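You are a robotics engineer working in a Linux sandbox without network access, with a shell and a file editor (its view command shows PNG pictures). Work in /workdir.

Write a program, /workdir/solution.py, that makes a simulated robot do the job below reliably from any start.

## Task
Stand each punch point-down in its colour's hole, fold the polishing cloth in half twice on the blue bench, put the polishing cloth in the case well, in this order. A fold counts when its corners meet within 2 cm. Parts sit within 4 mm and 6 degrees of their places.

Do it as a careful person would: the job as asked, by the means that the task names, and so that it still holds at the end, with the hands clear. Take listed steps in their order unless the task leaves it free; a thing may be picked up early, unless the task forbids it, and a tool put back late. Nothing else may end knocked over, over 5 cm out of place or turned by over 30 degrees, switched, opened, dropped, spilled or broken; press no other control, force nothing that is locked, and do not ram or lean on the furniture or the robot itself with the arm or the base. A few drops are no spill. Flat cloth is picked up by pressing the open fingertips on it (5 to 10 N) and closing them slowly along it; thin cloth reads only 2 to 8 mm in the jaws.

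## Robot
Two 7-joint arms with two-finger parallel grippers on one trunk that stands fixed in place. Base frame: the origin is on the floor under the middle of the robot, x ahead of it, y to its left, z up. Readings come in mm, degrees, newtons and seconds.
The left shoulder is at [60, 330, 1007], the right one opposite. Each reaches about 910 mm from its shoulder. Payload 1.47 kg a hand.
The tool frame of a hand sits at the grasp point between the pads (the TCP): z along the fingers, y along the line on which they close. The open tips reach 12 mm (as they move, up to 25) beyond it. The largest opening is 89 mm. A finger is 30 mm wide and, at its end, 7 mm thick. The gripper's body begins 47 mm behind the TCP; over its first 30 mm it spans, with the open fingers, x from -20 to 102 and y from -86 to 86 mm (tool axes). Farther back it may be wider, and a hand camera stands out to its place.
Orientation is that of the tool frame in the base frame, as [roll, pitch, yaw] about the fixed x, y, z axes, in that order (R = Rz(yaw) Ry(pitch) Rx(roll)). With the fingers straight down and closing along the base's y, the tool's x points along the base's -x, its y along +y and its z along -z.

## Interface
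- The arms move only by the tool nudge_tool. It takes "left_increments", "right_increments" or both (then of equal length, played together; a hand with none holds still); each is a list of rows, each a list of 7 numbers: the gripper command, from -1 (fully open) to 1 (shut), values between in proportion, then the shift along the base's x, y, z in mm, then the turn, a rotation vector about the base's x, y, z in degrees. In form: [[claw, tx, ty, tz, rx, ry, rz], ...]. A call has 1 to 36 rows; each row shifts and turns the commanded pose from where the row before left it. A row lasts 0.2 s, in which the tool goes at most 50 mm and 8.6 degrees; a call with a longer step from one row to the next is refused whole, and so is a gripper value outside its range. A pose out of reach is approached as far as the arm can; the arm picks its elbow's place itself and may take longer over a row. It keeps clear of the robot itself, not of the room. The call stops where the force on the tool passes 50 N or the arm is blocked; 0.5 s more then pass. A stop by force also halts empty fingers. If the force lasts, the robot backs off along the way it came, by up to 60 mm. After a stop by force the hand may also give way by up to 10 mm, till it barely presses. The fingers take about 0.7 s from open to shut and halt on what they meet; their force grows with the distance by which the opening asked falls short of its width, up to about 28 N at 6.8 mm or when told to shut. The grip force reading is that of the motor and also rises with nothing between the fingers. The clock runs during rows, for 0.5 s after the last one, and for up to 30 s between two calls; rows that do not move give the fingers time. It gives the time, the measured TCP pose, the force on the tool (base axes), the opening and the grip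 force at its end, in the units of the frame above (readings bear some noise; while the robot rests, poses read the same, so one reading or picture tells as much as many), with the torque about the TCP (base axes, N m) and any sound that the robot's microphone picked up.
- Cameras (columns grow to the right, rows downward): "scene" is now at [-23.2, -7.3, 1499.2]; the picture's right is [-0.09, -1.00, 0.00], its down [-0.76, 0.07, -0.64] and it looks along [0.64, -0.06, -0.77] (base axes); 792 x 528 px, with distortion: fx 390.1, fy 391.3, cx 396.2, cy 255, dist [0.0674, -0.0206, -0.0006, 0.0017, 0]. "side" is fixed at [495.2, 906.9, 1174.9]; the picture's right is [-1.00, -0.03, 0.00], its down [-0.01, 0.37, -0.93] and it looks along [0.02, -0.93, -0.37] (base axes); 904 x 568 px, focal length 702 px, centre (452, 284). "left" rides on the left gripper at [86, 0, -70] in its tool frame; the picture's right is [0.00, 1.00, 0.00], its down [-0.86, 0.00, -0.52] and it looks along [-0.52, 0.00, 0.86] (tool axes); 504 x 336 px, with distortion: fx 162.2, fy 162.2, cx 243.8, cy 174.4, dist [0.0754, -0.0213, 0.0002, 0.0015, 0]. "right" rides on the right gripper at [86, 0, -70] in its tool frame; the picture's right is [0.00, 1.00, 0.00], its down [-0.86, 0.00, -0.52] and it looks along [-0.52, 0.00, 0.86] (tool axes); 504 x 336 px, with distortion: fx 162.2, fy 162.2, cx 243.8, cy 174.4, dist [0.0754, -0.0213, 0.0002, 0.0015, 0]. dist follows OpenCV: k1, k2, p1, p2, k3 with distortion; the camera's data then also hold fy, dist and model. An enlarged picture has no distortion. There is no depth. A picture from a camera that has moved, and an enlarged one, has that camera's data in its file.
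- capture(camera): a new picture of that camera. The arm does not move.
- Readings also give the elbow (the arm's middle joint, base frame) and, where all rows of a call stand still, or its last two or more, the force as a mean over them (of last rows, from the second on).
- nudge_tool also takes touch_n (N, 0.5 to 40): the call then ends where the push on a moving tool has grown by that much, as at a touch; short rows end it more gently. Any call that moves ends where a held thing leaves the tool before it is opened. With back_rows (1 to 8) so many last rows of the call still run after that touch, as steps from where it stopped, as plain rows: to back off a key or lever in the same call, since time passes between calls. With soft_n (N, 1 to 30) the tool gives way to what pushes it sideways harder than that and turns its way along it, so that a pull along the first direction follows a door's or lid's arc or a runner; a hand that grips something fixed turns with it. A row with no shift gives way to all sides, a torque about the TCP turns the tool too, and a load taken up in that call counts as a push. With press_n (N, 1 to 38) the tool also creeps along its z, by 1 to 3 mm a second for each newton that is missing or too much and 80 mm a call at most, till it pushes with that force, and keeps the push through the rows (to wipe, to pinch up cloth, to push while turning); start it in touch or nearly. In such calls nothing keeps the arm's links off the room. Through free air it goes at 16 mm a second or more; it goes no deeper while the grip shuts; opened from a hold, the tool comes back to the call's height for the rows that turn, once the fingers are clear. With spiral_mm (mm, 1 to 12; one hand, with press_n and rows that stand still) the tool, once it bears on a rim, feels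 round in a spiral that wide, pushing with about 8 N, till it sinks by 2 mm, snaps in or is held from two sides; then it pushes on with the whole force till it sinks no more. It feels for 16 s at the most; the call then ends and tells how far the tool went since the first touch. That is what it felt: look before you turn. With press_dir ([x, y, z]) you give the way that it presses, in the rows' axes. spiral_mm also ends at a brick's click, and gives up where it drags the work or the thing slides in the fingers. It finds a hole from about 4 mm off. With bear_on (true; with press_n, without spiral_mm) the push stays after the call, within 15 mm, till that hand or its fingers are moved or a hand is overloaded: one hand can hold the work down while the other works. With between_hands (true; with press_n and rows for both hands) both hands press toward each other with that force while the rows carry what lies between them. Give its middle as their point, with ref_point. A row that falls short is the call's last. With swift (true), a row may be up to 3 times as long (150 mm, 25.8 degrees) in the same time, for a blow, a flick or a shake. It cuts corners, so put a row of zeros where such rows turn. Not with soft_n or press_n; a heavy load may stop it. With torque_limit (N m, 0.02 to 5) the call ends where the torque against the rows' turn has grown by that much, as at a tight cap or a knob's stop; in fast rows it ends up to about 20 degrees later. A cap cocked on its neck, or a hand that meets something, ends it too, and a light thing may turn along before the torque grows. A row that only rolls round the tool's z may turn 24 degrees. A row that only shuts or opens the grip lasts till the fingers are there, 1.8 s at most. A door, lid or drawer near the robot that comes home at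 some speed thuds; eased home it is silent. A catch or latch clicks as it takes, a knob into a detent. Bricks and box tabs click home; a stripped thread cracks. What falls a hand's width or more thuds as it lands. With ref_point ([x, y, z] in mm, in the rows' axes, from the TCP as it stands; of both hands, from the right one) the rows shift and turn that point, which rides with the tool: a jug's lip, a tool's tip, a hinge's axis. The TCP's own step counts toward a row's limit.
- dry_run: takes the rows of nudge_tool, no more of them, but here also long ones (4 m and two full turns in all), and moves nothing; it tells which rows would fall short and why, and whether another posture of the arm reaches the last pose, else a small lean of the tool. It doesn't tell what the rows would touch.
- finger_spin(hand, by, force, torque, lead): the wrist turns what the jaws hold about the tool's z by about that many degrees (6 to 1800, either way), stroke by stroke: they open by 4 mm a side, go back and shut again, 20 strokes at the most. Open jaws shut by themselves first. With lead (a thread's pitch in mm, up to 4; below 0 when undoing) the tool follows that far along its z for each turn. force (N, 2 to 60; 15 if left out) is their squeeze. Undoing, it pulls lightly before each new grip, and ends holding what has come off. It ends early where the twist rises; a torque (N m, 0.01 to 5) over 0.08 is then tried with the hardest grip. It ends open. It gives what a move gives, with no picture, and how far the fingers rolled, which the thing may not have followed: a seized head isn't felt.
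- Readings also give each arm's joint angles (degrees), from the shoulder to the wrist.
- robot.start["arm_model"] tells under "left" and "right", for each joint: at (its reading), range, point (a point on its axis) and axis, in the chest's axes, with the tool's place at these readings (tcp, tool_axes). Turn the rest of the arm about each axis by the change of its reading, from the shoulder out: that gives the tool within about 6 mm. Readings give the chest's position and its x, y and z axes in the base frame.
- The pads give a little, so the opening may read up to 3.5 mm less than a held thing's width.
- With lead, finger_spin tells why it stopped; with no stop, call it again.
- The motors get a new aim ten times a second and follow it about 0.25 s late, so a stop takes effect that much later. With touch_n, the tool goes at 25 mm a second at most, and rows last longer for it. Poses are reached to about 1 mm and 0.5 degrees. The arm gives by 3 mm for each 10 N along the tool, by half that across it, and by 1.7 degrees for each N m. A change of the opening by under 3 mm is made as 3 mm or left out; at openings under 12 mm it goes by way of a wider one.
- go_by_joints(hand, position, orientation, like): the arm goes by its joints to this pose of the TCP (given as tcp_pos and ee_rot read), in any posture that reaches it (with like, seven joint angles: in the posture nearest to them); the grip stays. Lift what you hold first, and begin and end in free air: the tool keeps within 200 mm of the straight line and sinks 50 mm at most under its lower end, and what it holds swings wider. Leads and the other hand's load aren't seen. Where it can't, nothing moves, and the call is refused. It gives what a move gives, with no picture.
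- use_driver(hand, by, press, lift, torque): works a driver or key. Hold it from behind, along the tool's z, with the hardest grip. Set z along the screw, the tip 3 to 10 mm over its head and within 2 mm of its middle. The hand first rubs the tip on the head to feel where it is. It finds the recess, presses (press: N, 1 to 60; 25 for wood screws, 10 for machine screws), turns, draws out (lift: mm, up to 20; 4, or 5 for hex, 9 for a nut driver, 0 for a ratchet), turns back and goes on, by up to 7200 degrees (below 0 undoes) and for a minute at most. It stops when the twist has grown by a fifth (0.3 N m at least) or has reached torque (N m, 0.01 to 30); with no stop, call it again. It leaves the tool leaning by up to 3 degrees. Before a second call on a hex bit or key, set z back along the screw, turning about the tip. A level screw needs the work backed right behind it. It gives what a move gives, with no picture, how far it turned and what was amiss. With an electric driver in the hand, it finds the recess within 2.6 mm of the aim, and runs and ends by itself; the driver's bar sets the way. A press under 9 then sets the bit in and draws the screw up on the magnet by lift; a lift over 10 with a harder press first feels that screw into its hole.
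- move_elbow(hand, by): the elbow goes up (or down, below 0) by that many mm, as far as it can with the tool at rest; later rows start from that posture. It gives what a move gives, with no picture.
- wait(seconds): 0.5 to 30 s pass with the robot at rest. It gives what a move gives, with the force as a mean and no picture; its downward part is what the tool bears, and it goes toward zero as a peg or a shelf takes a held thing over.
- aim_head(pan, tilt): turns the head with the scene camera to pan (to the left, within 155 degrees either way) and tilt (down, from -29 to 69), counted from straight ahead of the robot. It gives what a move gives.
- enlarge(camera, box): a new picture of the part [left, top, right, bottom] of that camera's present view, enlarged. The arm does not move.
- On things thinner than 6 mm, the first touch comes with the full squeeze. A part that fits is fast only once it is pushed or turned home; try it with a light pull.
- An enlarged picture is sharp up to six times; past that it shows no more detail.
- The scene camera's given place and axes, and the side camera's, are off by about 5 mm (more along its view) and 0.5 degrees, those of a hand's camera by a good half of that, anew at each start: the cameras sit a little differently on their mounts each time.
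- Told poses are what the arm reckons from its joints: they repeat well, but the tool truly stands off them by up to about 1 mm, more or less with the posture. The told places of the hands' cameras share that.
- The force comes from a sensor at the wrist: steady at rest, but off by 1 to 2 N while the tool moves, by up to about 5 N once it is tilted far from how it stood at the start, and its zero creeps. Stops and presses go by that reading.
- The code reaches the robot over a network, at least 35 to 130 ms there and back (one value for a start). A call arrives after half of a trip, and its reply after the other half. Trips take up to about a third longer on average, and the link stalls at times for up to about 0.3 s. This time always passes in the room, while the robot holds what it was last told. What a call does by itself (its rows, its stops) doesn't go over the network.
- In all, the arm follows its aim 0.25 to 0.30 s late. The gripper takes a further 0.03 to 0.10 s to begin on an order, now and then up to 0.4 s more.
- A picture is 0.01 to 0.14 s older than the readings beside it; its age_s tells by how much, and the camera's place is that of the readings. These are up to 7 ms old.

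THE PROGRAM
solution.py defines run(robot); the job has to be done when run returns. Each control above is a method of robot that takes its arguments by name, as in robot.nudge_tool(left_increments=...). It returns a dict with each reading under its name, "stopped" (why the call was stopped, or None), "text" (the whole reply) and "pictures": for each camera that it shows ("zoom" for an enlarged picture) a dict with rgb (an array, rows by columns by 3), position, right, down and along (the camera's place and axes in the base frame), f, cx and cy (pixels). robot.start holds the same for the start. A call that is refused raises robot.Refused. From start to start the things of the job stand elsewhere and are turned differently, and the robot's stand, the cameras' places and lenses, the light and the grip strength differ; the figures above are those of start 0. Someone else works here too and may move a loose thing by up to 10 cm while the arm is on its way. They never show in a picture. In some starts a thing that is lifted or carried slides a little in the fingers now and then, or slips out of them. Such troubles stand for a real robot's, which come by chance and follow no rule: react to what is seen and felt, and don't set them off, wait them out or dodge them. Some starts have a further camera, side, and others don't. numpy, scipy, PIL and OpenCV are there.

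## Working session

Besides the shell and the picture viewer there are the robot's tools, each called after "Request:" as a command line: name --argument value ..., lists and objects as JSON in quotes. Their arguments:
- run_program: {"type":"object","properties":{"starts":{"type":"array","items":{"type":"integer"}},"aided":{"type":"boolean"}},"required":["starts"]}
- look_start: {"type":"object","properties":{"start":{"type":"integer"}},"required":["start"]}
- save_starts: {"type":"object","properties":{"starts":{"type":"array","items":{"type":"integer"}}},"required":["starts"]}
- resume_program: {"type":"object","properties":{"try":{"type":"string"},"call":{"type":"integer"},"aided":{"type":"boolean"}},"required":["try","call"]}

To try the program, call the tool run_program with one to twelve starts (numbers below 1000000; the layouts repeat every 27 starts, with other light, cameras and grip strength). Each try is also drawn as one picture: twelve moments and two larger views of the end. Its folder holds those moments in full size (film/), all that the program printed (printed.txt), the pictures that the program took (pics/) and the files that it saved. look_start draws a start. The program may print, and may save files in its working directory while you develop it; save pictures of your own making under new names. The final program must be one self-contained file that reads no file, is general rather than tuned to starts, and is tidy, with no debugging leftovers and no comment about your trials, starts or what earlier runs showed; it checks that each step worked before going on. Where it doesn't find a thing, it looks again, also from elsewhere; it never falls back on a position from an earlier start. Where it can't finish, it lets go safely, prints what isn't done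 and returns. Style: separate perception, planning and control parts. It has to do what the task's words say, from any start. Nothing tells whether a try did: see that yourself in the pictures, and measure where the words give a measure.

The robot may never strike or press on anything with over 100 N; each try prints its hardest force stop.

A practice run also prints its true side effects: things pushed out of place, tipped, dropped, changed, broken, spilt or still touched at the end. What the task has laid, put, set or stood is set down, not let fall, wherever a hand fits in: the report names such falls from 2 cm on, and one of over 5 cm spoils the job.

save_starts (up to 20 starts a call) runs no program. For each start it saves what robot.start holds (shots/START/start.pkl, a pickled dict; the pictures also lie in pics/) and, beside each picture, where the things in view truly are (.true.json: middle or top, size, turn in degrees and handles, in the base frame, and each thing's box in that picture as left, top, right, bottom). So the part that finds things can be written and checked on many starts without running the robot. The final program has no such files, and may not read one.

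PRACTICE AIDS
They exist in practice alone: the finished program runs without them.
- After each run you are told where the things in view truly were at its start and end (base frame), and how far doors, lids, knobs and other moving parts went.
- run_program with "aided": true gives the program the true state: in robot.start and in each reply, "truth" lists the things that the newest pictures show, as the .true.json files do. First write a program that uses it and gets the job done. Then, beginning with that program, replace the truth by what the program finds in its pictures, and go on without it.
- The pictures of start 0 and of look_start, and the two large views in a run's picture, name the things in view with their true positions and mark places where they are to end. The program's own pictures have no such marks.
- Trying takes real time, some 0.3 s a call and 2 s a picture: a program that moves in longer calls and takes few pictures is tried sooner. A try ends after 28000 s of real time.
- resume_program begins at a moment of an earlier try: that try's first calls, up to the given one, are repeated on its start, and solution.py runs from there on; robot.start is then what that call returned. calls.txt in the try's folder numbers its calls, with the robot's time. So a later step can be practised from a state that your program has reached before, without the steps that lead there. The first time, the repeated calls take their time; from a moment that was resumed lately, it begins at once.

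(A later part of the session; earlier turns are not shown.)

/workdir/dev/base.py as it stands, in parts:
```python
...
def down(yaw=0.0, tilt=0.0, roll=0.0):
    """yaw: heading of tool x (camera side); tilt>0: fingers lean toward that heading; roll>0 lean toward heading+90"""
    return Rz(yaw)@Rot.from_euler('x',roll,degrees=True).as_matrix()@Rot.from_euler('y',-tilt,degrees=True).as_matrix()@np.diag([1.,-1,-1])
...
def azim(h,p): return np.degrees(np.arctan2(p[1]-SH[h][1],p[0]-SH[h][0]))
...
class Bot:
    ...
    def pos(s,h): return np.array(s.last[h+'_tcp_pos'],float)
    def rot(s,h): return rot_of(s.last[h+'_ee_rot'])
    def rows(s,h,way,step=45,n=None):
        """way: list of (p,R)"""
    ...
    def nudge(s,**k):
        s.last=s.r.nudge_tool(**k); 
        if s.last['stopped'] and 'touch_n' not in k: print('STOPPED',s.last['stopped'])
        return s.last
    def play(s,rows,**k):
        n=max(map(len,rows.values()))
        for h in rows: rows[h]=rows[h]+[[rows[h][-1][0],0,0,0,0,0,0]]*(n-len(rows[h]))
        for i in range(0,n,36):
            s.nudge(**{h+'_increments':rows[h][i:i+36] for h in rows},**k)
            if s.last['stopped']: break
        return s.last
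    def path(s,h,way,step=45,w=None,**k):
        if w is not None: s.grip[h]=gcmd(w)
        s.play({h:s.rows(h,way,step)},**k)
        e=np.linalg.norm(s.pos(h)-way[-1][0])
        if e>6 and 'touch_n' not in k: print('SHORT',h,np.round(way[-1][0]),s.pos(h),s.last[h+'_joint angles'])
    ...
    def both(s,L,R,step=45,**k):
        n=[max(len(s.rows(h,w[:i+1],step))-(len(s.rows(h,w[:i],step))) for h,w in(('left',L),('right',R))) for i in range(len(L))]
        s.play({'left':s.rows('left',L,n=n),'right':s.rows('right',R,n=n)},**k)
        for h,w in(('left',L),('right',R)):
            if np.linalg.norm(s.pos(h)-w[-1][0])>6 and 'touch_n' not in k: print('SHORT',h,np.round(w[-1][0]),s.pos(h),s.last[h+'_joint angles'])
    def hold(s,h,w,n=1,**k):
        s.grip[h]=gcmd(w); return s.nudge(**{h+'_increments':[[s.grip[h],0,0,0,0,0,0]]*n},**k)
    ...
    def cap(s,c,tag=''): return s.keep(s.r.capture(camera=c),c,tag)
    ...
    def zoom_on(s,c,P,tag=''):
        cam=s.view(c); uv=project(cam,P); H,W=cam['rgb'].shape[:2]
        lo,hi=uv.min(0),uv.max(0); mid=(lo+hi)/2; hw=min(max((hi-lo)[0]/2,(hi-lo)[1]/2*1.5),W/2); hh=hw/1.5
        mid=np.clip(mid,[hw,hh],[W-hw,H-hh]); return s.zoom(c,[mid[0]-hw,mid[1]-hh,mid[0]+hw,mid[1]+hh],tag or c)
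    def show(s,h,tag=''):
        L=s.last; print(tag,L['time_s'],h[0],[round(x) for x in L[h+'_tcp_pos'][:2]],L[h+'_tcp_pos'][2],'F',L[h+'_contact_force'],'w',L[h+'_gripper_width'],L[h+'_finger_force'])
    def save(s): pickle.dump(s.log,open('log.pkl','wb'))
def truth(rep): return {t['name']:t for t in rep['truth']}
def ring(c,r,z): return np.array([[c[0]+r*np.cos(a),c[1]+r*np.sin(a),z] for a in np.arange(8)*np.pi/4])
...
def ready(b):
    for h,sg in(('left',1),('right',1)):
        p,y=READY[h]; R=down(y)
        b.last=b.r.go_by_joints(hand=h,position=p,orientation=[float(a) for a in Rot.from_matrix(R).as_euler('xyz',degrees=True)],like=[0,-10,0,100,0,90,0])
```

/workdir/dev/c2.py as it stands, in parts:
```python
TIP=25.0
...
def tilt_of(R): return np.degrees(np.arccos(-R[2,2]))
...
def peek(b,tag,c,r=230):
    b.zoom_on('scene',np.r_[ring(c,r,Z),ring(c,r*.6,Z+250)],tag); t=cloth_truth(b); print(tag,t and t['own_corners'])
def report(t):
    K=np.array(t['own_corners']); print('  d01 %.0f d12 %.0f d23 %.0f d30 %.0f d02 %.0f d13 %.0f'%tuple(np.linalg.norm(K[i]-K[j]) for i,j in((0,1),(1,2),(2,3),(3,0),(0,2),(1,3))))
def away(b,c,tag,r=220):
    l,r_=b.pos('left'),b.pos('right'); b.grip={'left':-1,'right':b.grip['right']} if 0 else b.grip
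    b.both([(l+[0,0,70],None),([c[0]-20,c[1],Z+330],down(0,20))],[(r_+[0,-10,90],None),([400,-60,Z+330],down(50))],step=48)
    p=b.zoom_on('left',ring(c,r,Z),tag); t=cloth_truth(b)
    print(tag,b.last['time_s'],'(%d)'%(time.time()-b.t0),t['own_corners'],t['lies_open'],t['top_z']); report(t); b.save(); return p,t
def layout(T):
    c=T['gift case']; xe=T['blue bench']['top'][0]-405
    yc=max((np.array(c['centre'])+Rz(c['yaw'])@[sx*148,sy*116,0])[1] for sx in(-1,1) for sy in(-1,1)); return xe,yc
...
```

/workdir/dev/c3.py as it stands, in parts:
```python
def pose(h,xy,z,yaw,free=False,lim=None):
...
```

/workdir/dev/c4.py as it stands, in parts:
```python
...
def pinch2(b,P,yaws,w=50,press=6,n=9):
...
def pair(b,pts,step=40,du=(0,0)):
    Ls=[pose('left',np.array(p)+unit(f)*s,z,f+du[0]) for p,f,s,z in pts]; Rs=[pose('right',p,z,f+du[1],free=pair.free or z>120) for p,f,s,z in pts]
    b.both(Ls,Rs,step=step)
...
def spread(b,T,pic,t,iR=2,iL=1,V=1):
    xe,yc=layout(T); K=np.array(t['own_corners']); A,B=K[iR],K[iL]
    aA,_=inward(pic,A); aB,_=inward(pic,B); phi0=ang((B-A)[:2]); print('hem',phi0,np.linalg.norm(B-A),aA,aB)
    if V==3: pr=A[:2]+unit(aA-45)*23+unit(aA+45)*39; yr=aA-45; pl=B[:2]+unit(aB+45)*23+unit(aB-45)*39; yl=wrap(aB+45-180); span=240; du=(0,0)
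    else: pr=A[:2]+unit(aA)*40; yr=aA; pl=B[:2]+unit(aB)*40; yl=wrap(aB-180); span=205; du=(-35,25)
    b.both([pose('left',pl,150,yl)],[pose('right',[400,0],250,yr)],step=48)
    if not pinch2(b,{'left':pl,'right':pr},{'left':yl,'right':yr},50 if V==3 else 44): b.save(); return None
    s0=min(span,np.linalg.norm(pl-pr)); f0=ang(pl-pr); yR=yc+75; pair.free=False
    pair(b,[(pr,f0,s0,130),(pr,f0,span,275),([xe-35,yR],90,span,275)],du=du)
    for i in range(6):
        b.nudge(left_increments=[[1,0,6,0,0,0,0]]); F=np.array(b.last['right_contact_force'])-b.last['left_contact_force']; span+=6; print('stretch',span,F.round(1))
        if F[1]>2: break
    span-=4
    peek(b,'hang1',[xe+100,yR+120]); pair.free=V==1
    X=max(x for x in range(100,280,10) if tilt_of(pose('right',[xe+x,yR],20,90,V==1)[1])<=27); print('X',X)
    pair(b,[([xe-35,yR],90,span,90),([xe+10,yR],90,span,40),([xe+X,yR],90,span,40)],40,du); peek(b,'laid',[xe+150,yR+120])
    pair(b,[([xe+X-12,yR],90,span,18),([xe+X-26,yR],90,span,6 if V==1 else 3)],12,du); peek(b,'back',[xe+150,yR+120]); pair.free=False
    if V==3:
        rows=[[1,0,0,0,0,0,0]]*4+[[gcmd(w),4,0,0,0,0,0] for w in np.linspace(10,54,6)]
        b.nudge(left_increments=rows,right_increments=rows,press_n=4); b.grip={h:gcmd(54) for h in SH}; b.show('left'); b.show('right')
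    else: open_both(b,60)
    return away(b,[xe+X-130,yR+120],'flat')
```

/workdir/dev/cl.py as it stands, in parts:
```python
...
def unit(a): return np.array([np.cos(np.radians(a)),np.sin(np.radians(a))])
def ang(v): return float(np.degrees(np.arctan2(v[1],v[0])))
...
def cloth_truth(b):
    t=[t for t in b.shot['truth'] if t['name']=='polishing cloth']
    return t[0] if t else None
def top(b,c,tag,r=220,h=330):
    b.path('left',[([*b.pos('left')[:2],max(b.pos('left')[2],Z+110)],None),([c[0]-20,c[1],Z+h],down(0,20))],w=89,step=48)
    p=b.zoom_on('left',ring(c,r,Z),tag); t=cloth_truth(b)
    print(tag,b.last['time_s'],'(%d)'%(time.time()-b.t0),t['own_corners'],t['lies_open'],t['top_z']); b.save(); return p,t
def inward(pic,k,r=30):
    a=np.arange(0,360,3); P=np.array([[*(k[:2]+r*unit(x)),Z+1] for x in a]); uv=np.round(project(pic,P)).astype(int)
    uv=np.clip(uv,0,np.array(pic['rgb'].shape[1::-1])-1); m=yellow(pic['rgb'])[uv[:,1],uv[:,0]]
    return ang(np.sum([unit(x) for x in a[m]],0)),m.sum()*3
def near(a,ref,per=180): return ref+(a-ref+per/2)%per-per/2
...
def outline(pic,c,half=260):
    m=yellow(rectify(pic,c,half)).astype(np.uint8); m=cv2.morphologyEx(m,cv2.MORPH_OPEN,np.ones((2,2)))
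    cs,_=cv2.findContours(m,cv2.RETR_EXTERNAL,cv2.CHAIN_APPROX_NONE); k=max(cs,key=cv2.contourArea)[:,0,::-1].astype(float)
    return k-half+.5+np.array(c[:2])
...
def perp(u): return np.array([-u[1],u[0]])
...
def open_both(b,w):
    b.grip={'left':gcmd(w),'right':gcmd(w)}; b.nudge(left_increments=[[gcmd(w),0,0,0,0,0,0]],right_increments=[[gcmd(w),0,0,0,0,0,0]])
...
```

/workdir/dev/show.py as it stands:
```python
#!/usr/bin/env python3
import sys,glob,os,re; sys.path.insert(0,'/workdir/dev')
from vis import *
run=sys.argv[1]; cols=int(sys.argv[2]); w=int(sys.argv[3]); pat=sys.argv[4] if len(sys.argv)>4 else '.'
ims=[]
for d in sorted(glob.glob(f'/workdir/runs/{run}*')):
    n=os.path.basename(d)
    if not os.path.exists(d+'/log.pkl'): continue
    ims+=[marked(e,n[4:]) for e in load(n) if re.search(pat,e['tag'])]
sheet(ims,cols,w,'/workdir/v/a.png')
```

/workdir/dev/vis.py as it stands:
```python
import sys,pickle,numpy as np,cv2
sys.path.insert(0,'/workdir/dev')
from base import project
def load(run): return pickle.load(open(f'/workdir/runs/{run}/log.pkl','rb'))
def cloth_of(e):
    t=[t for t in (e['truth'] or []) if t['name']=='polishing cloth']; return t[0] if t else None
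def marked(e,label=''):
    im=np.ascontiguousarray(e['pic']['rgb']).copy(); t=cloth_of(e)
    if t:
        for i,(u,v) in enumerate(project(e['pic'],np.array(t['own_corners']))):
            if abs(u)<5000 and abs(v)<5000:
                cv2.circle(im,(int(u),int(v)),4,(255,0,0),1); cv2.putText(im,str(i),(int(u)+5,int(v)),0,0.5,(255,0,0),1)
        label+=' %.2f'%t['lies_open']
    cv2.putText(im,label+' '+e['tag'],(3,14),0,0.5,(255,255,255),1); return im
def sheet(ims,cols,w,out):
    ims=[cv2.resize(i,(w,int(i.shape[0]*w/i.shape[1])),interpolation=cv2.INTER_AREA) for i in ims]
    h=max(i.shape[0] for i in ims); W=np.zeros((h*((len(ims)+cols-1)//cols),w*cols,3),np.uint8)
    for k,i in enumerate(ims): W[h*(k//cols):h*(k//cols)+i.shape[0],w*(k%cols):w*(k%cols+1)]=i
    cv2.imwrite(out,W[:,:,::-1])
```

Request:
resume_program --try "012_start7" --call 17 --aided true

```text
start 7: the program ran to its end; ended at 71 s after 21 calls; force stops 0; side effects: none; picture: runs/014_start7/film.png
truly, at the start (base frame, mm): gift case middle [696.0, 9.0, 771.0], turned 66.0 degrees; white grip punch middle [578.0, -247.0, 802.0], turned -80.0 degrees; yellow grip punch middle [456.0, -267.0, 804.0], turned -80.0 degrees; orange grip punch middle [639.0, -236.0, 806.0], turned -80.0 degrees; red grip punch middle [517.0, -257.0, 808.0], turned -80.0 degrees; pink grip punch middle [670.0, -231.0, 810.0], turned -80.0 degrees; purple grip punch middle [425.0, -273.0, 812.0], turned -80.0 degrees; blue grip punch middle [548.0, -252.0, 814.0], turned -80.0 degrees; green grip punch middle [609.0, -241.0, 816.0], turned -80.0 degrees; black grip punch middle [487.0, -262.0, 818.0], turned -80.0 degrees; polishing cloth middle [580.0, 359.0, 758.0],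 its own corners [[605.0, 430.0, 741.0], [689.0, 337.0, 754.0], [635.0, 257.0, 741.0], [503.0, 365.0, 743.0]], 37% lying open; blue bench top [755.0, 150.0, 740.0], turned -90.0 degrees; case well top [713.0, 1.0, 746.0], turned 66.0 degrees; tempering block middle [548.0, -252.0, 771.0], turned 10.0 degrees
truly, at the end (base frame, mm): gift case middle [696.0, 9.0, 771.0], turned 66.0 degrees; white grip punch middle [578.0, -247.0, 802.0], turned -80.0 degrees; yellow grip punch middle [456.0, -267.0, 804.0], turned -80.0 degrees; orange grip punch middle [639.0, -236.0, 806.0], turned -80.0 degrees; red grip punch middle [517.0, -257.0, 808.0], turned -80.0 degrees; pink grip punch middle [670.0, -231.0, 810.0], turned -80.0 degrees; purple grip punch middle [425.0, -273.0, 812.0], turned -80.0 degrees; blue grip punch middle [548.0, -252.0, 814.0], turned -80.0 degrees; green grip punch middle [609.0, -241.0, 816.0], turned -80.0 degrees; black grip punch middle [487.0, -262.0, 818.0], turned -80.0 degrees; polishing cloth middle [470.0, 403.0, 745.0], its own corners [[345.0, 553.0, 750.0], [586.0, 536.0, 741.0], [515.0, 261.0, 754.0], [337.0, 261.0, 741.0]], 79% lying open; blue bench top [755.0, 150.0, 740.0], turned -90.0 degrees; case well top [713.0, 1.0, 746.0], turned 66.0 degrees; tempering block middle [548.0, -252.0, 771.0], turned 10.0 degrees
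V 3
hem 24.67686317033706 285.02982300103264 81.0 157.5
gathered 45.4 l [628, 404] 766.8 F [0.9, -1.3, 6.0] w 8.1 0.9
gathered 45.4 r [398, 302] 767.2 F [0.2, -1.2, 5.5] w 8.8 4.1
pinched tilt 0 51.4 l [627, 404] 766.6 F [1.2, -0.4, 2.5] w 2.9 18.4
pinched tilt 8 51.4 r [397, 302] 767.5 F [0.9, -0.1, 2.5] w 8.3 3.8
regrip 52.8 r [397, 301] 767.9 F [0.8, 0.0, 3.1] w 2.3 27.5
stretch 246 [ 0.1  0.6 -0.3]
stretch 252 [0.  1.2 0.1]
stretch 258 [ 0.   3.2 -0.4]
hang1 [[302.0, 518.0, 775.0], [319.0, 546.0, 995.0], [304.0, 248.0, 1000.0], [322.0, 262.0, 839.0]]
X 190
laid [[311.0, 525.0, 735.0], [547.0, 543.0, 762.0], [537.0, 250.0, 757.0], [351.0, 234.0, 741.0]]
back [[311.0, 525.0, 735.0], [533.0, 540.0, 741.0], [514.0, 263.0, 741.0], [350.0, 234.0, 741.0]]
 67.7 l [538, 520] 765.8 F [0.3, -0.2, 0.2] w 54.1 0.1
 67.7 r [538, 259] 765.2 F [-0.7, 0.5, 1.8] w 54.3 0.0
flat 71.3 (97) [[345.0, 553.0, 750.0], [586.0, 536.0, 741.0], [515.0, 261.0, 754.0], [337.0, 261.0, 741.0]] 0.79 772.0
  d01 242 d12 284 d23 178 d30 292 d02 338 d13 371
```

```bash
cd /workdir; ls -lt --time-style=full-iso runs | head -4; python3 dev/show.py 01[34] 4 500 'hang|laid|back|flat'
```

```text
total 124
drwxr-xr-x 4 agent agent 4096 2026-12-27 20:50:04.506117689 +0000 014_start7
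drwxr-xr-x 4 agent agent 4096 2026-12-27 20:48:00.358112453 +0000 013_start7
drwxr-xr-x 4 agent agent 4096 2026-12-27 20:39:41.562091414 +0000 012_start16
```

View /workdir/v/a.png

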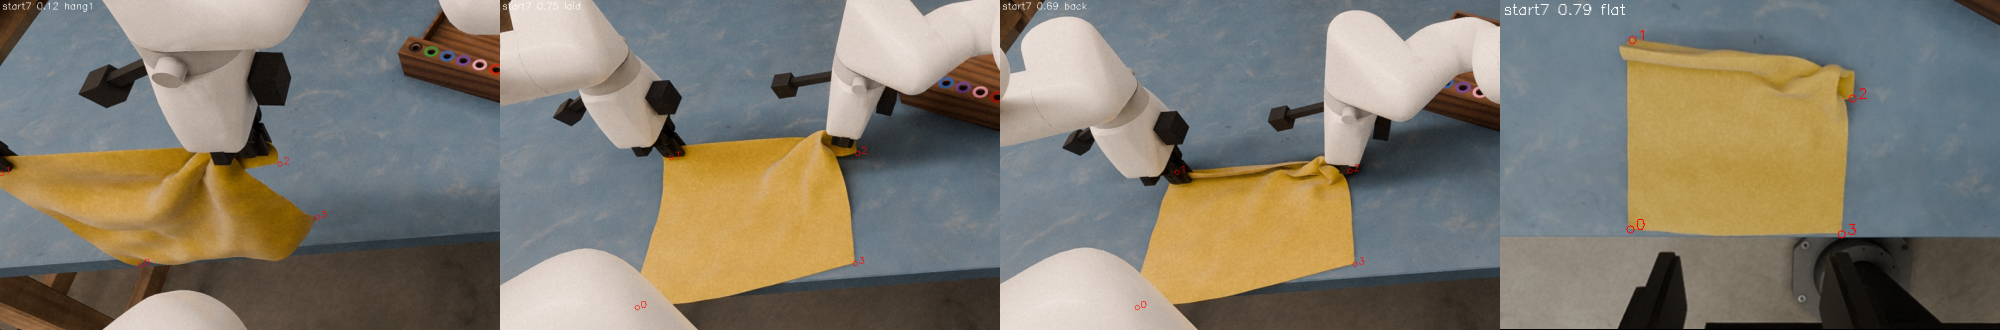

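```bash
cd /workdir; cat > dev/c5.py <<'E'
DN=[0,0,-1]
def extreme(pic,c,d,off=28):
    O=outline(pic,c,300); q=O[np.argmax(O@unit(d))]; a,arc=inward(pic,q,25); return q,q+unit(a)*off,a,arc
def pinpose(h,p,z): return pose(h,p,z,azim(h,p) if h=='right' else 20,free=True)
def slide(b,ways,press=6,step=30):
    """ways: hand -> list of xy; hands already pressing"""
    z={h:b.pos(h)[2]+TIP*b.rot(h)[2,2]-Z for h in ways}
    W_={h:[pinpose(h,p,z[h]) for p in ways[h]] for h in ways}
    n=[max(len(b.rows(h,W_[h][:i+1],step))-len(b.rows(h,W_[h][:i],step)) for h in ways) for i in range(len(next(iter(ways.values()))))]
    b.play({h:b.rows(h,W_[h],n=n) for h in ways},press_n=press,press_dir=DN)
def pin(b,P,press=6):
    for h in P: b.grip[h]=1
    way={h:[pinpose(h,P[h],z+8*np.sin(np.radians(tilt_of(pinpose(h,P[h],0)[1])))) for z in(70,7,1)] for h in P}
    if len(P)==2: b.both(way['left'],way['right'],step=48)
    else: b.path(h,way[h],step=48)
    b.nudge(**{h+'_increments':[[1,0,0,0,0,0,0]]*3 for h in P},press_n=press,press_dir=DN)
def wiper(b,T,pr,pl,tag):
    xe,yc=layout(T); yR=yc+60
    b.grip={'left':1,'right':1}
    b.both([pinpose('left',pl,150)],[pinpose('right',pr-unit(50)*60,220)],step=48)
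    pin(b,{'left':pl,'right':pr}); d=np.linalg.norm(pl-pr); f0=ang(pl-pr); q=np.array([xe+30,yR]); F0=np.array(b.last['right_contact_force'])
    fs=np.linspace(f0,90,6)[1:]; Rs=[pr+(q-pr)*s for s in np.linspace(0,1,6)[1:]]
    slide(b,{'right':Rs,'left':[r+unit(f)*d for r,f in zip(Rs,fs)]}); F0=np.array(b.last['right_contact_force']); out=[]
    while d<262:
        d+=8; slide(b,{'left':[q+[0,d]]}); F=np.array(b.last['right_contact_force'])-F0; out.append((round(d),round(F[1],1),b.last['left_contact_force'][1]))
        if F[1]>1.5: d-=4; break
    print('wiper',round(f0),out); peek(b,tag+'_hang',[xe+60,yR+120],180)
    X=max(x for x in range(100,300,10) if tilt_of(pinpose('right',[xe+x,yR],0)[1])<=27); XL=min(X+100,310); fe=90-np.degrees(np.arcsin((XL-X)/d))
    Rs=[q+[(X-30)*s,0] for s in(.33,.66,1)]; fs=[90+(fe-90)*s for s in(.33,.66,1)]
    slide(b,{'right':Rs,'left':[r+unit(f)*d for r,f in zip(Rs,fs)]}); b.show('left'); b.show('right')
    b.grip['left']=-1 if 0 else 1
    return away(b,[xe+X-130,yR+150],tag,240)
def away(b,c,tag,r=220):
    l,r_=b.pos('left'),b.pos('right'); two=r_[1]>0
    WL=[(l+[0,0,70],None),([c[0]-10,c[1],Z+320],down(0,20))]; WR=[(r_+[0,-10,90],None),([420,-40,Z+300],down(40))]
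    if two:
        n=[2,max(len(b.rows('left',WL,48)),len(b.rows('right',WR,48)))-1]; rows={'left':b.rows('left',WL,n=n),'right':b.rows('right',WR,n=n)}
    else: rows={'left':b.rows('left',WL,48)}
    for r2 in rows['left'][2:]: r2[0]=-1
    b.grip['left']=-1; b.play(rows)
    p=b.zoom_on('left',ring(c,r,Z),tag); t=cloth_truth(b)
    print(tag,b.last['time_s'],'(%d)'%(time.time()-b.t0),[[round(x) for x in k] for k in t['own_corners']],t['lies_open'],t['top_z']); report(t); b.save(); return p,t
def flatten(b,T):
    c=T['polishing cloth']; xe,yc=layout(T)
    pic,t=top(b,c['centre'],'start',150); K=np.array(t['own_corners'])
    a,_=inward(pic,K[2]); p=K[2,:2]+unit(a)*28; g=np.array([xe+430,yc+190])
    pin(b,{'left':p}); slide(b,{'left':[p+[80,15],g]}); pic,t=away(b,[xe+290,yc+220],'drag1'); iR=3
    for n in range(4):
        K=np.array(t['own_corners']); f=ang((K[(iR-1)%4]-K[iR])[:2]); q,pr,a,arc=extreme(pic,t['centre'],f-135)
        if n==0 or tilt_of(pinpose('right',pr,0)[1])>25:
            pin(b,{'left':pr}); slide(b,{'left':[np.array([xe+50,yc+70])]}); pic,t=away(b,[xe+190,yc+200],'station%d'%n)
            K=np.array(t['own_corners']); f=ang((K[(iR-1)%4]-K[iR])[:2]); q,pr,a,arc=extreme(pic,t['centre'],f-135)
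        q2,pl,a2,arc2=extreme(pic,t['centre'],f-45); print('pair',q.round(),arc,q2.round(),arc2)
        if pr[0]<xe+12: pr=pr+unit(f)*(xe+12-pr[0])
        pic,t=wiper(b,T,pr,pl,'wipe%d'%n); iR=(iR+1)%4; K=np.array(t['own_corners'])
        if min(np.linalg.norm(K[i]-K[i-1]) for i in range(4))>283: return pic,t
def tent(b,T,pic,t,w=60):
    xe,yc=layout(T); K=np.array(t['own_corners'])[:,:2]
    M=[(K[i]+K[(i+1)%4])/2 for i in range(4)]; i=int(np.argmin([m[1] for m in M])); mr,ml=M[i],M[(i+2)%4]; f=ang(ml-mr); u=unit(f); v=-perp(u)
    pr,pl=mr+u*21,ml-u*21; span=np.linalg.norm(pl-pr)-2
    b.both([pose('left',pl,150,f)],[pose('right',pr-u*40,200,f)],step=48)
    if not pinch2(b,{'left':pl,'right':pr},{'left':f,'right':f},w,n=11): b.save(); return None
    pair.free=True
    pair(b,[(pr+v*10,f,span,60),(pr+v*15,f,span,150)],30); peek(b,'tent',(pr+pl)/2)
    q=pr+v*(xe+45-pr[0])/v[0]
    pair(b,[(q,f,span,145),(q+v*5,f,span,125),(q+v*80,f,span,55),(q+v*130,f,span,16),(q+v*145,f,span,10)],25); peek(b,'tlaid',(pr+pl)/2); pair.free=False
    open_both(b,50)
    return away(b,q+u*span/2+v*100,'fold1',190)+(v,)
def second(b,T,pic,t,v,pitch):
    O=outline(pic,t['centre']); K=np.array(t['own_corners'])[:,:2]; (cx,cy),(a,c),th=cv2.minAreaRect(O.astype(np.float32))
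    f=near(th if a>c else th+90,90); u=unit(f); v=-perp(u); far=O[O@v>(O@v).max()-25]; m0=u*((far@u).max()+(far@u).min())/2; m0=m0+v*np.max(O[np.abs((O-m0)@u)<20]@v); yaw=f-90; m=m0-v*13
    if not pinch2(b,{'left':m},{'left':yaw},60,n=11): b.save(); return None
    def P(xy,z,pt,roll=0):
        R=down(yaw,pt,roll); return np.array([xy[0],xy[1],Z+z])-TIP*R[:,2],R
    peek(b,'spinch',m); m=m-v*50
    b.path('left',[P(m,100,pitch*.5),P(m,215,pitch),P(m-u*60,215,pitch)],step=30); peek(b,'shang',m); b.cap('left','shang'); m=m-u*60
    b.path('left',[P(m+u*s,z,pitch,-r) for s,z,r in((10,180,0),(110,85,10),(175,30,20),(195,20,20))],step=25); peek(b,'slaid',m+u*100)
    b.hold('left',50)
    return away(b,m+u*110,'fold2',150)
E
cat > dev/e11.py <<'E'
def run(robot):
    b=Bot(robot); T=truth(robot.start); ready(b); s={548:26,580:7,531:16}[int(T['polishing cloth']['centre'][0])]
    r=flatten(b,T)
    if not r: return
    r=tent(b,T,*r)
    if not r: return
    r=second(b,T,*r,{26:45,7:40,16:15}[s])
E
cat dev/base.py dev/cl.py dev/c2.py dev/c3.py dev/c4.py dev/c5.py dev/e11.py > solution.py; python3 -c "import ast;ast.parse(open('solution.py').read())"
```

```text
(no output)
```

Request:
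run_program --starts '[16,7,26]' --aided true

```text
start 16: the program ran to its end; ended at 90 s after 48 calls; force stops 0; side effects: none; picture: runs/015_start16/film.png
truly, at the start (base frame, mm): gift case middle [697.0, -49.0, 771.0], turned -169.0 degrees; white grip punch middle [671.0, -369.0, 802.0], turned -89.0 degrees; yellow grip punch middle [547.0, -372.0, 804.0], turned -89.0 degrees; orange grip punch middle [733.0, -367.0, 806.0], turned -89.0 degrees; red grip punch middle [609.0, -370.0, 808.0], turned -89.0 degrees; pink grip punch middle [764.0, -366.0, 810.0], turned -89.0 degrees; purple grip punch middle [517.0, -372.0, 812.0], turned -89.0 degrees; blue grip punch middle [641.0, -369.0, 814.0], turned -89.0 degrees; green grip punch middle [702.0, -368.0, 816.0], turned -89.0 degrees; black grip punch middle [579.0, -371.0, 818.0], turned -89.0 degrees; polishing cloth middle [531.0, 209.0, 756.0], its own corners [[541.0, 264.0, 741.0], [602.0, 203.0, 773.0], [623.0, 123.0, 741.0], [427.0, 215.0, 741.0]], 37% lying open; blue bench top [805.0, 50.0, 740.0], turned -90.0 degrees; case well top [693.0, -31.0, 746.0], turned -169.0 degrees
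truly, at the end (base frame, mm): gift case middle [697.0, -49.0, 771.0], turned -169.0 degrees; white grip punch middle [671.0, -369.0, 802.0], turned -89.0 degrees; yellow grip punch middle [547.0, -372.0, 804.0], turned -89.0 degrees; orange grip punch middle [733.0, -367.0, 806.0], turned -89.0 degrees; red grip punch middle [609.0, -370.0, 808.0], turned -89.0 degrees; pink grip punch middle [764.0, -366.0, 810.0], turned -89.0 degrees; purple grip punch middle [517.0, -372.0, 812.0], turned -89.0 degrees; blue grip punch middle [641.0, -369.0, 814.0], turned -89.0 degrees; green grip punch middle [702.0, -368.0, 816.0], turned -89.0 degrees; black grip punch middle [579.0, -371.0, 818.0], turned -89.0 degrees; polishing cloth middle [540.0, 388.0, 748.0], its own corners [[503.0, 298.0, 742.0], [494.0, 344.0, 741.0], [483.0, 330.0, 744.0], [501.0, 300.0, 741.0]], 26% lying open; blue bench top [805.0, 50.0, 740.0], turned -90.0 degrees; case well top [693.0, -31.0, 746.0], turned -169.0 degrees
start 9.1 (12) [[541.0, 264.0, 741.0], [602.0, 203.0, 773.0], [623.0, 123.0, 741.0], [427.0, 215.0, 741.0]] 0.37 783.0
drag1 18.2 (31) [[598, 246, 741], [714, 318, 743], [835, 311, 741], [666, 84, 741]] 0.49 783.0
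  d01 137 d12 121 d23 283 d30 176 d02 246 d13 239
station0 27.7 (50) [[552, 254, 741], [704, 248, 747], [715, 144, 741], [432, 136, 742]] 0.48 789.0
  d01 152 d12 105 d23 283 d30 168 d02 197 d13 294
pair [428. 138.] 105 [710. 146.] 93
wiper 0 [(251, np.float64(-0.1), -3.6), (259, np.float64(0.2), -4.8), (267, np.float64(0.6), -4.9)]
wipe0_hang [[355.0, 165.0, 526.0], [334.0, 444.0, 571.0], [465.0, 416.0, 741.0], [435.0, 140.0, 741.0]]
solution.py:202: RuntimeWarning: invalid value encountered in arccos
  def tilt_of(R): return np.degrees(np.arccos(-R[2,2]))
 44.5 l [710, 421] 766.7 F [-1.7, -0.3, 6.0] w 0.0 22.8
 44.5 r [681, 147] 770.0 F [-2.0, 0.2, 8.8] w 0.0 23.0
wipe0 47.5 (95) [[407, 196, 741], [461, 488, 741], [747, 430, 741], [699, 148, 741]] 0.99 748.0
  d01 297 d12 292 d23 286 d30 296 d02 413 d13 415
gathered 58.7 l [602, 439] 767.2 F [-0.3, -0.2, 5.7] w 8.6 1.5
gathered 58.7 r [557, 191] 768.4 F [-0.4, -0.4, 6.4] w 6.6 2.6
pinched tilt 0 60.7 l [601, 439] 767.1 F [-0.1, -0.1, 2.4] w 2.3 28.2
pinched tilt 9 60.7 r [557, 191] 768.3 F [-0.6, -0.5, 3.3] w 2.3 26.6
tent [[565.0, 167.0, 754.0], [612.0, 456.0, 759.0], [620.0, 454.0, 758.0], [578.0, 167.0, 758.0]]
tlaid [[456.0, 184.0, 742.0], [508.0, 476.0, 743.0], [513.0, 473.0, 741.0], [465.0, 184.0, 741.0]]
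fold1 72.0 (151) [[456, 184, 742], [508, 476, 743], [513, 473, 741], [464, 184, 741]] 0.51 758.0
  d01 297 d12 6 d23 293 d30 8 d02 295 d13 295
gathered 78.6 l [610, 310] 767.4 F [-1.3, -0.2, 6.2] w 5.5 2.9
pinched tilt 0 80.1 l [609, 310] 767.6 F [1.0, -0.3, 2.2] w 3.5 28.4
spinch [[477.0, 187.0, 743.0], [534.0, 470.0, 743.0], [535.0, 467.0, 741.0], [483.0, 188.0, 741.0]]
shang [[510.0, 267.0, 797.0], [489.0, 306.0, 792.0], [491.0, 297.0, 790.0], [499.0, 276.0, 790.0]]
slaid [[504.0, 300.0, 742.0], [493.0, 345.0, 741.0], [483.0, 331.0, 746.0], [502.0, 302.0, 742.0]]
fold2 89.7 (223) [[503, 298, 742], [494, 344, 741], [483, 330, 744], [501, 300, 741]] 0.26 771.0
  d01 47 d12 18 d23 35 d30 3 d02 38 d13 45

start 7: the program ran to its end; ended at 169 s after 106 calls; force stops 5, the hardest at 66 N; side effects: none; picture: runs/015_start7/film.png
truly, at the start (base frame, mm): gift case middle [696.0, 9.0, 771.0], turned 66.0 degrees; white grip punch middle [578.0, -247.0, 802.0], turned -80.0 degrees; yellow grip punch middle [456.0, -267.0, 804.0], turned -80.0 degrees; orange grip punch middle [639.0, -236.0, 806.0], turned -80.0 degrees; red grip punch middle [517.0, -257.0, 808.0], turned -80.0 degrees; pink grip punch middle [670.0, -231.0, 810.0], turned -80.0 degrees; purple grip punch middle [425.0, -273.0, 812.0], turned -80.0 degrees; blue grip punch middle [548.0, -252.0, 814.0], turned -80.0 degrees; green grip punch middle [609.0, -241.0, 816.0], turned -80.0 degrees; black grip punch middle [487.0, -262.0, 818.0], turned -80.0 degrees; polishing cloth middle [580.0, 359.0, 758.0], its own corners [[605.0, 430.0, 741.0], [689.0, 337.0, 754.0], [635.0, 257.0, 741.0], [503.0, 365.0, 743.0]], 37% lying open; blue bench top [755.0, 150.0,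 740.0], turned -90.0 degrees; case well top [713.0, 1.0, 746.0], turned 66.0 degrees; tempering block middle [548.0, -252.0, 771.0], turned 10.0 degrees
truly, at the end (base frame, mm): gift case middle [699.0, 5.0, 771.0], turned 64.0 degrees; white grip punch middle [578.0, -247.0, 802.0], turned -80.0 degrees; yellow grip punch middle [456.0, -267.0, 804.0], turned -80.0 degrees; orange grip punch middle [639.0, -236.0, 806.0], turned -80.0 degrees; red grip punch middle [517.0, -257.0, 808.0], turned -80.0 degrees; pink grip punch middle [670.0, -231.0, 810.0], turned -80.0 degrees; purple grip punch middle [425.0, -273.0, 812.0], turned -80.0 degrees; blue grip punch middle [548.0, -252.0, 814.0], turned -80.0 degrees; green grip punch middle [609.0, -241.0, 816.0], turned -80.0 degrees; black grip punch middle [487.0, -262.0, 818.0], turned -80.0 degrees; polishing cloth middle [515.0, 448.0, 751.0], its own corners [[488.0, 369.0, 742.0], [504.0, 354.0, 744.0], [537.0, 350.0, 742.0], [446.0, 431.0, 741.0]], 29% lying open; blue bench top [755.0, 150.0, 740.0], turned -90.0 degrees; case well top [716.0, -3.0, 746.0], turned 64.0 degrees; tempering block middle [548.0, -252.0, 771.0], turned 10.0 degrees
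] [382.8 119.5 953.7] [22.0, 16.6, 36.0, 102.7, -10.7, 60.4, 11.5]
STOPPED stopped in row 3 (left hand): the force on the tool passed its limit at 65 N (the readings are from after the stop) (hand on the other arm); the commanded pose is now the measured one
wiper -65 [(109, np.float64(8.3), -0.1)]
wipe2_hang [[415.0, 229.0, 741.0], [371.0, 294.0, 741.0], [638.0, 229.0, 741.0], [474.0, 149.0, 741.0]]
 98.6 l [661, 338] 866.3 F [0.3, -0.5, -0.4] w 0.0 0.1
 98.6 r [591, 240] 901.3 F [0.2, 0.0, -0.6] w 0.0 22.5
wipe2 101.3 (163) [[415, 229, 741], [371, 294, 741], [638, 229, 741], [474, 149, 741]] 0.48 804.0
  d01 78 d12 275 d23 182 d30 99 d02 223 d13 178
pair [638. 232.] 93 [376. 296.] 93
wiper 168 [(230, np.float64(0.1), -2.4), (238, np.float64(-0.1), -2.7), (246, np.float64(-0.4), -2.2), (254, np.float64(0.3), -3.3), (262, np.float64(0.4), -3.3), (270, np.float64(1.6), -4.2)]
wipe3_hang [[355.0, 505.0, 542.0], [384.0, 530.0, 740.0], [407.0, 231.0, 742.0], [349.0, 250.0, 543.0]]
 118.2 l [660, 512] 765.6 F [-1.5, -0.5, 6.1] w 0.0 22.7
 118.2 r [592, 244] 769.5 F [-1.7, 0.3, 7.7] w 0.0 22.3
wipe3 121.9 (221) [[382, 554, 741], [673, 508, 741], [618, 223, 741], [329, 276, 741]] 0.98 754.0
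  d01 295 d12 290 d23 294 d30 283 d02 407 d13 415
gathered 132.6 l [524, 510] 766.5 F [-0.5, -0.3, 5.7] w 9.1 1.3
gathered 132.6 r [478, 268] 767.4 F [-0.2, -0.7, 5.4] w 7.5 1.4
pinched tilt 0 138.6 l [523, 510] 766.7 F [0.5, -0.3, 0.1] w 2.9 11.6
pinched tilt 11 138.6 r [477, 268] 768.1 F [0.7, 0.8, 3.0] w 2.9 21.3
regrip 140.0 l [523, 510] 766.9 F [0.6, -0.1, 0.1] w 2.3 21.1
tent [[529.0, 531.0, 759.0], [552.0, 518.0, 761.0], [481.0, 236.0, 778.0], [496.0, 253.0, 768.0]]
tlaid [[462.0, 547.0, 743.0], [465.0, 535.0, 741.0], [427.0, 242.0, 741.0], [409.0, 261.0, 741.0]]
fold1 150.0 (292) [[462, 547, 743], [465, 535, 741], [424, 245, 741], [400, 267, 741]] 0.52 760.0
  d01 13 d12 293 d23 33 d30 287 d02 304 d13 276
gathered 158.1 l [563, 376] 766.5 F [0.0, -1.0, 5.6] w 8.1 1.3
pinched tilt 0 159.5 l [562, 376] 766.6 F [0.8, -0.1, 0.9] w 2.3 17.3
spinch [[485.0, 539.0, 744.0], [481.0, 527.0, 741.0], [456.0, 244.0, 741.0], [427.0, 259.0, 741.0]]
shang [[491.0, 349.0, 768.0], [506.0, 338.0, 766.0], [532.0, 319.0, 782.0], [469.0, 312.0, 774.0]]
slaid [[488.0, 369.0, 745.0], [504.0, 355.0, 745.0], [537.0, 350.0, 742.0], [449.0, 434.0, 741.0]]
fold2 169.0 (352) [[488, 369, 742], [504, 354, 744], [537, 350, 742], [446, 431, 741]] 0.29 784.0
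  d01 22 d12 33 d23 122 d30 75 d02 53 d13 96

start 26: the program ran to its end; ended at 147 s after 86 calls; force stops 0; side effects: none; picture: runs/015_start26/film.png
truly, at the start (base frame, mm): gift case middle [638.0, -37.0, 771.0], turned -125.0 degrees; white grip punch middle [604.0, -287.0, 802.0], turned -93.0 degrees; yellow grip punch middle [481.0, -281.0, 804.0], turned -93.0 degrees; orange grip punch middle [667.0, -290.0, 806.0], turned -93.0 degrees; red grip punch middle [543.0, -284.0, 808.0], turned -93.0 degrees; pink grip punch middle [697.0, -291.0, 810.0], turned -93.0 degrees; purple grip punch middle [450.0, -280.0, 812.0], turned -93.0 degrees; blue grip punch middle [574.0, -286.0, 814.0], turned -93.0 degrees; green grip punch middle [636.0, -288.0, 816.0], turned -93.0 degrees; black grip punch middle [512.0, -283.0, 818.0], turned -93.0 degrees; polishing cloth middle [548.0, 299.0, 759.0], its own corners [[544.0, 366.0, 741.0], [618.0, 337.0, 757.0], [624.0, 197.0, 741.0], [468.0, 305.0, 741.0]], 33% lying open; blue bench top [755.0, 100.0, 740.0], turned -90.0 degrees; case well top [622.0, -26.0, 746.0], turned -125.0 degrees
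truly, at the end (base frame, mm): gift case middle [638.0, -37.0, 771.0], turned -125.0 degrees; white grip punch middle [604.0, -287.0, 802.0], turned -93.0 degrees; yellow grip punch middle [481.0, -281.0, 804.0], turned -93.0 degrees; orange grip punch middle [667.0, -290.0, 806.0], turned -93.0 degrees; red grip punch middle [543.0, -284.0, 808.0], turned -93.0 degrees; pink grip punch middle [697.0, -291.0, 810.0], turned -93.0 degrees; purple grip punch middle [450.0, -280.0, 812.0], turned -93.0 degrees; blue grip punch middle [574.0, -286.0, 814.0], turned -93.0 degrees; green grip punch middle [636.0, -288.0, 816.0], turned -93.0 degrees; black grip punch middle [512.0, -283.0, 818.0], turned -93.0 degrees; polishing cloth middle [568.0, 458.0, 745.0], its own corners [[530.0, 376.0, 741.0], [513.0, 374.0, 741.0], [494.0, 386.0, 741.0], [520.0, 386.0, 743.0]], 29% lying open; blue bench top [755.0, 100.0, 740.0], turned -90.0 degrees; case well top [622.0, -26.0, 746.0], turned -125.0 degrees; tempering block middle [574.0, -286.0, 771.0], turned -3.0 degrees
p.float64(-1.8), -2.0), (238, np.float64(-1.4), -0.6), (246, np.float64(-1.9), -2.6), (254, np.float64(-1.9), -1.4), (262, np.float64(-2.1), -2.0), (270, np.float64(-2.3), -1.6)]
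wipe1_hang [[359.0, 367.0, 584.0], [342.0, 510.0, 436.0], [348.0, 647.0, 616.0], [393.0, 467.0, 741.0]]
 70.3 l [659, 479] 765.6 F [-1.9, -0.1, 5.2] w 0.0 22.7
 70.3 r [633, 201] 768.3 F [-2.8, -0.6, 5.6] w 0.0 22.8
wipe1 73.4 (151) [[472, 308, 741], [296, 534, 725], [535, 690, 741], [681, 467, 741]] 0.94 753.0
  d01 287 d12 286 d23 267 d30 263 d02 387 d13 391
station2 82.6 (173) [[625, 217, 741], [360, 238, 741], [338, 476, 741], [622, 490, 741]] 0.88 759.0
  d01 266 d12 239 d23 284 d30 273 d02 387 d13 364
pair [360. 238.] 159 [618. 218.] 99
wiper -4 [(221, np.float64(-0.5), -3.0), (229, np.float64(-0.9), -3.5), (237, np.float64(-1.0), -2.2), (245, np.float64(0.4), -4.5), (253, np.float64(0.4), -5.9), (261, np.float64(-1.8), -1.4), (269, np.float64(-2.2), -1.3)]
wipe2_hang [[414.0, 472.0, 744.0], [388.0, 217.0, 740.0], [316.0, 249.0, 514.0], [339.0, 533.0, 558.0]]
 101.5 l [659, 479] 765.4 F [-1.9, 0.1, 5.7] w 0.0 20.3
 101.5 r [632, 203] 768.4 F [-3.3, -0.8, 7.7] w 0.0 22.4
wipe2 104.6 (240) [[693, 476, 741], [536, 237, 741], [298, 392, 714], [452, 635, 741]] 0.97 751.0
  d01 286 d12 285 d23 289 d30 289 d02 405 d13 407
gathered 114.3 l [563, 537] 766.3 F [0.5, 0.0, 5.6] w 7.1 0.9
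gathered 114.3 r [425, 330] 769.4 F [-0.5, -0.4, 5.6] w 7.1 0.8
pinched tilt 0 115.8 l [561, 538] 766.2 F [-0.1, 0.2, 0.4] w 2.3 23.1
pinched tilt 16 115.8 r [425, 330] 769.6 F [-0.3, 0.4, 3.6] w 2.7 22.5
tent [[592.0, 547.0, 760.0], [439.0, 294.0, 765.0], [432.0, 293.0, 762.0], [585.0, 541.0, 768.0]]
tlaid [[552.0, 563.0, 741.0], [451.0, 286.0, 741.0], [410.0, 298.0, 741.0], [548.0, 559.0, 741.0]]
fold1 125.7 (290) [[553, 563, 741], [450, 289, 741], [406, 303, 741], [549, 559, 741]] 0.48 762.0
  d01 293 d12 46 d23 293 d30 6 d02 299 d13 288
gathered 134.1 l [588, 374] 766.7 F [-1.6, 0.3, 6.9] w 8.8 2.7
pinched tilt 0 135.6 l [587, 375] 766.9 F [-0.1, 0.2, 0.4] w 4.8 23.7
spinch [[563.0, 550.0, 741.0], [461.0, 291.0, 741.0], [419.0, 302.0, 741.0], [559.0, 547.0, 741.0]]
shang [[521.0, 356.0, 771.0], [524.0, 354.0, 776.0], [500.0, 350.0, 771.0], [520.0, 359.0, 779.0]]
slaid [[530.0, 376.0, 741.0], [513.0, 374.0, 741.0], [494.0, 386.0, 741.0], [520.0, 386.0, 743.0]]
fold2 146.3 (361) [[530, 376, 741], [513, 374, 741], [494, 386, 741], [520, 386, 743]] 0.29 769.0
  d01 17 d12 22 d23 26 d30 14 d02 37 d13 14
```

```bash
cd /workdir; python3 dev/show.py 015 7 285
```

```text
(no output)
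```

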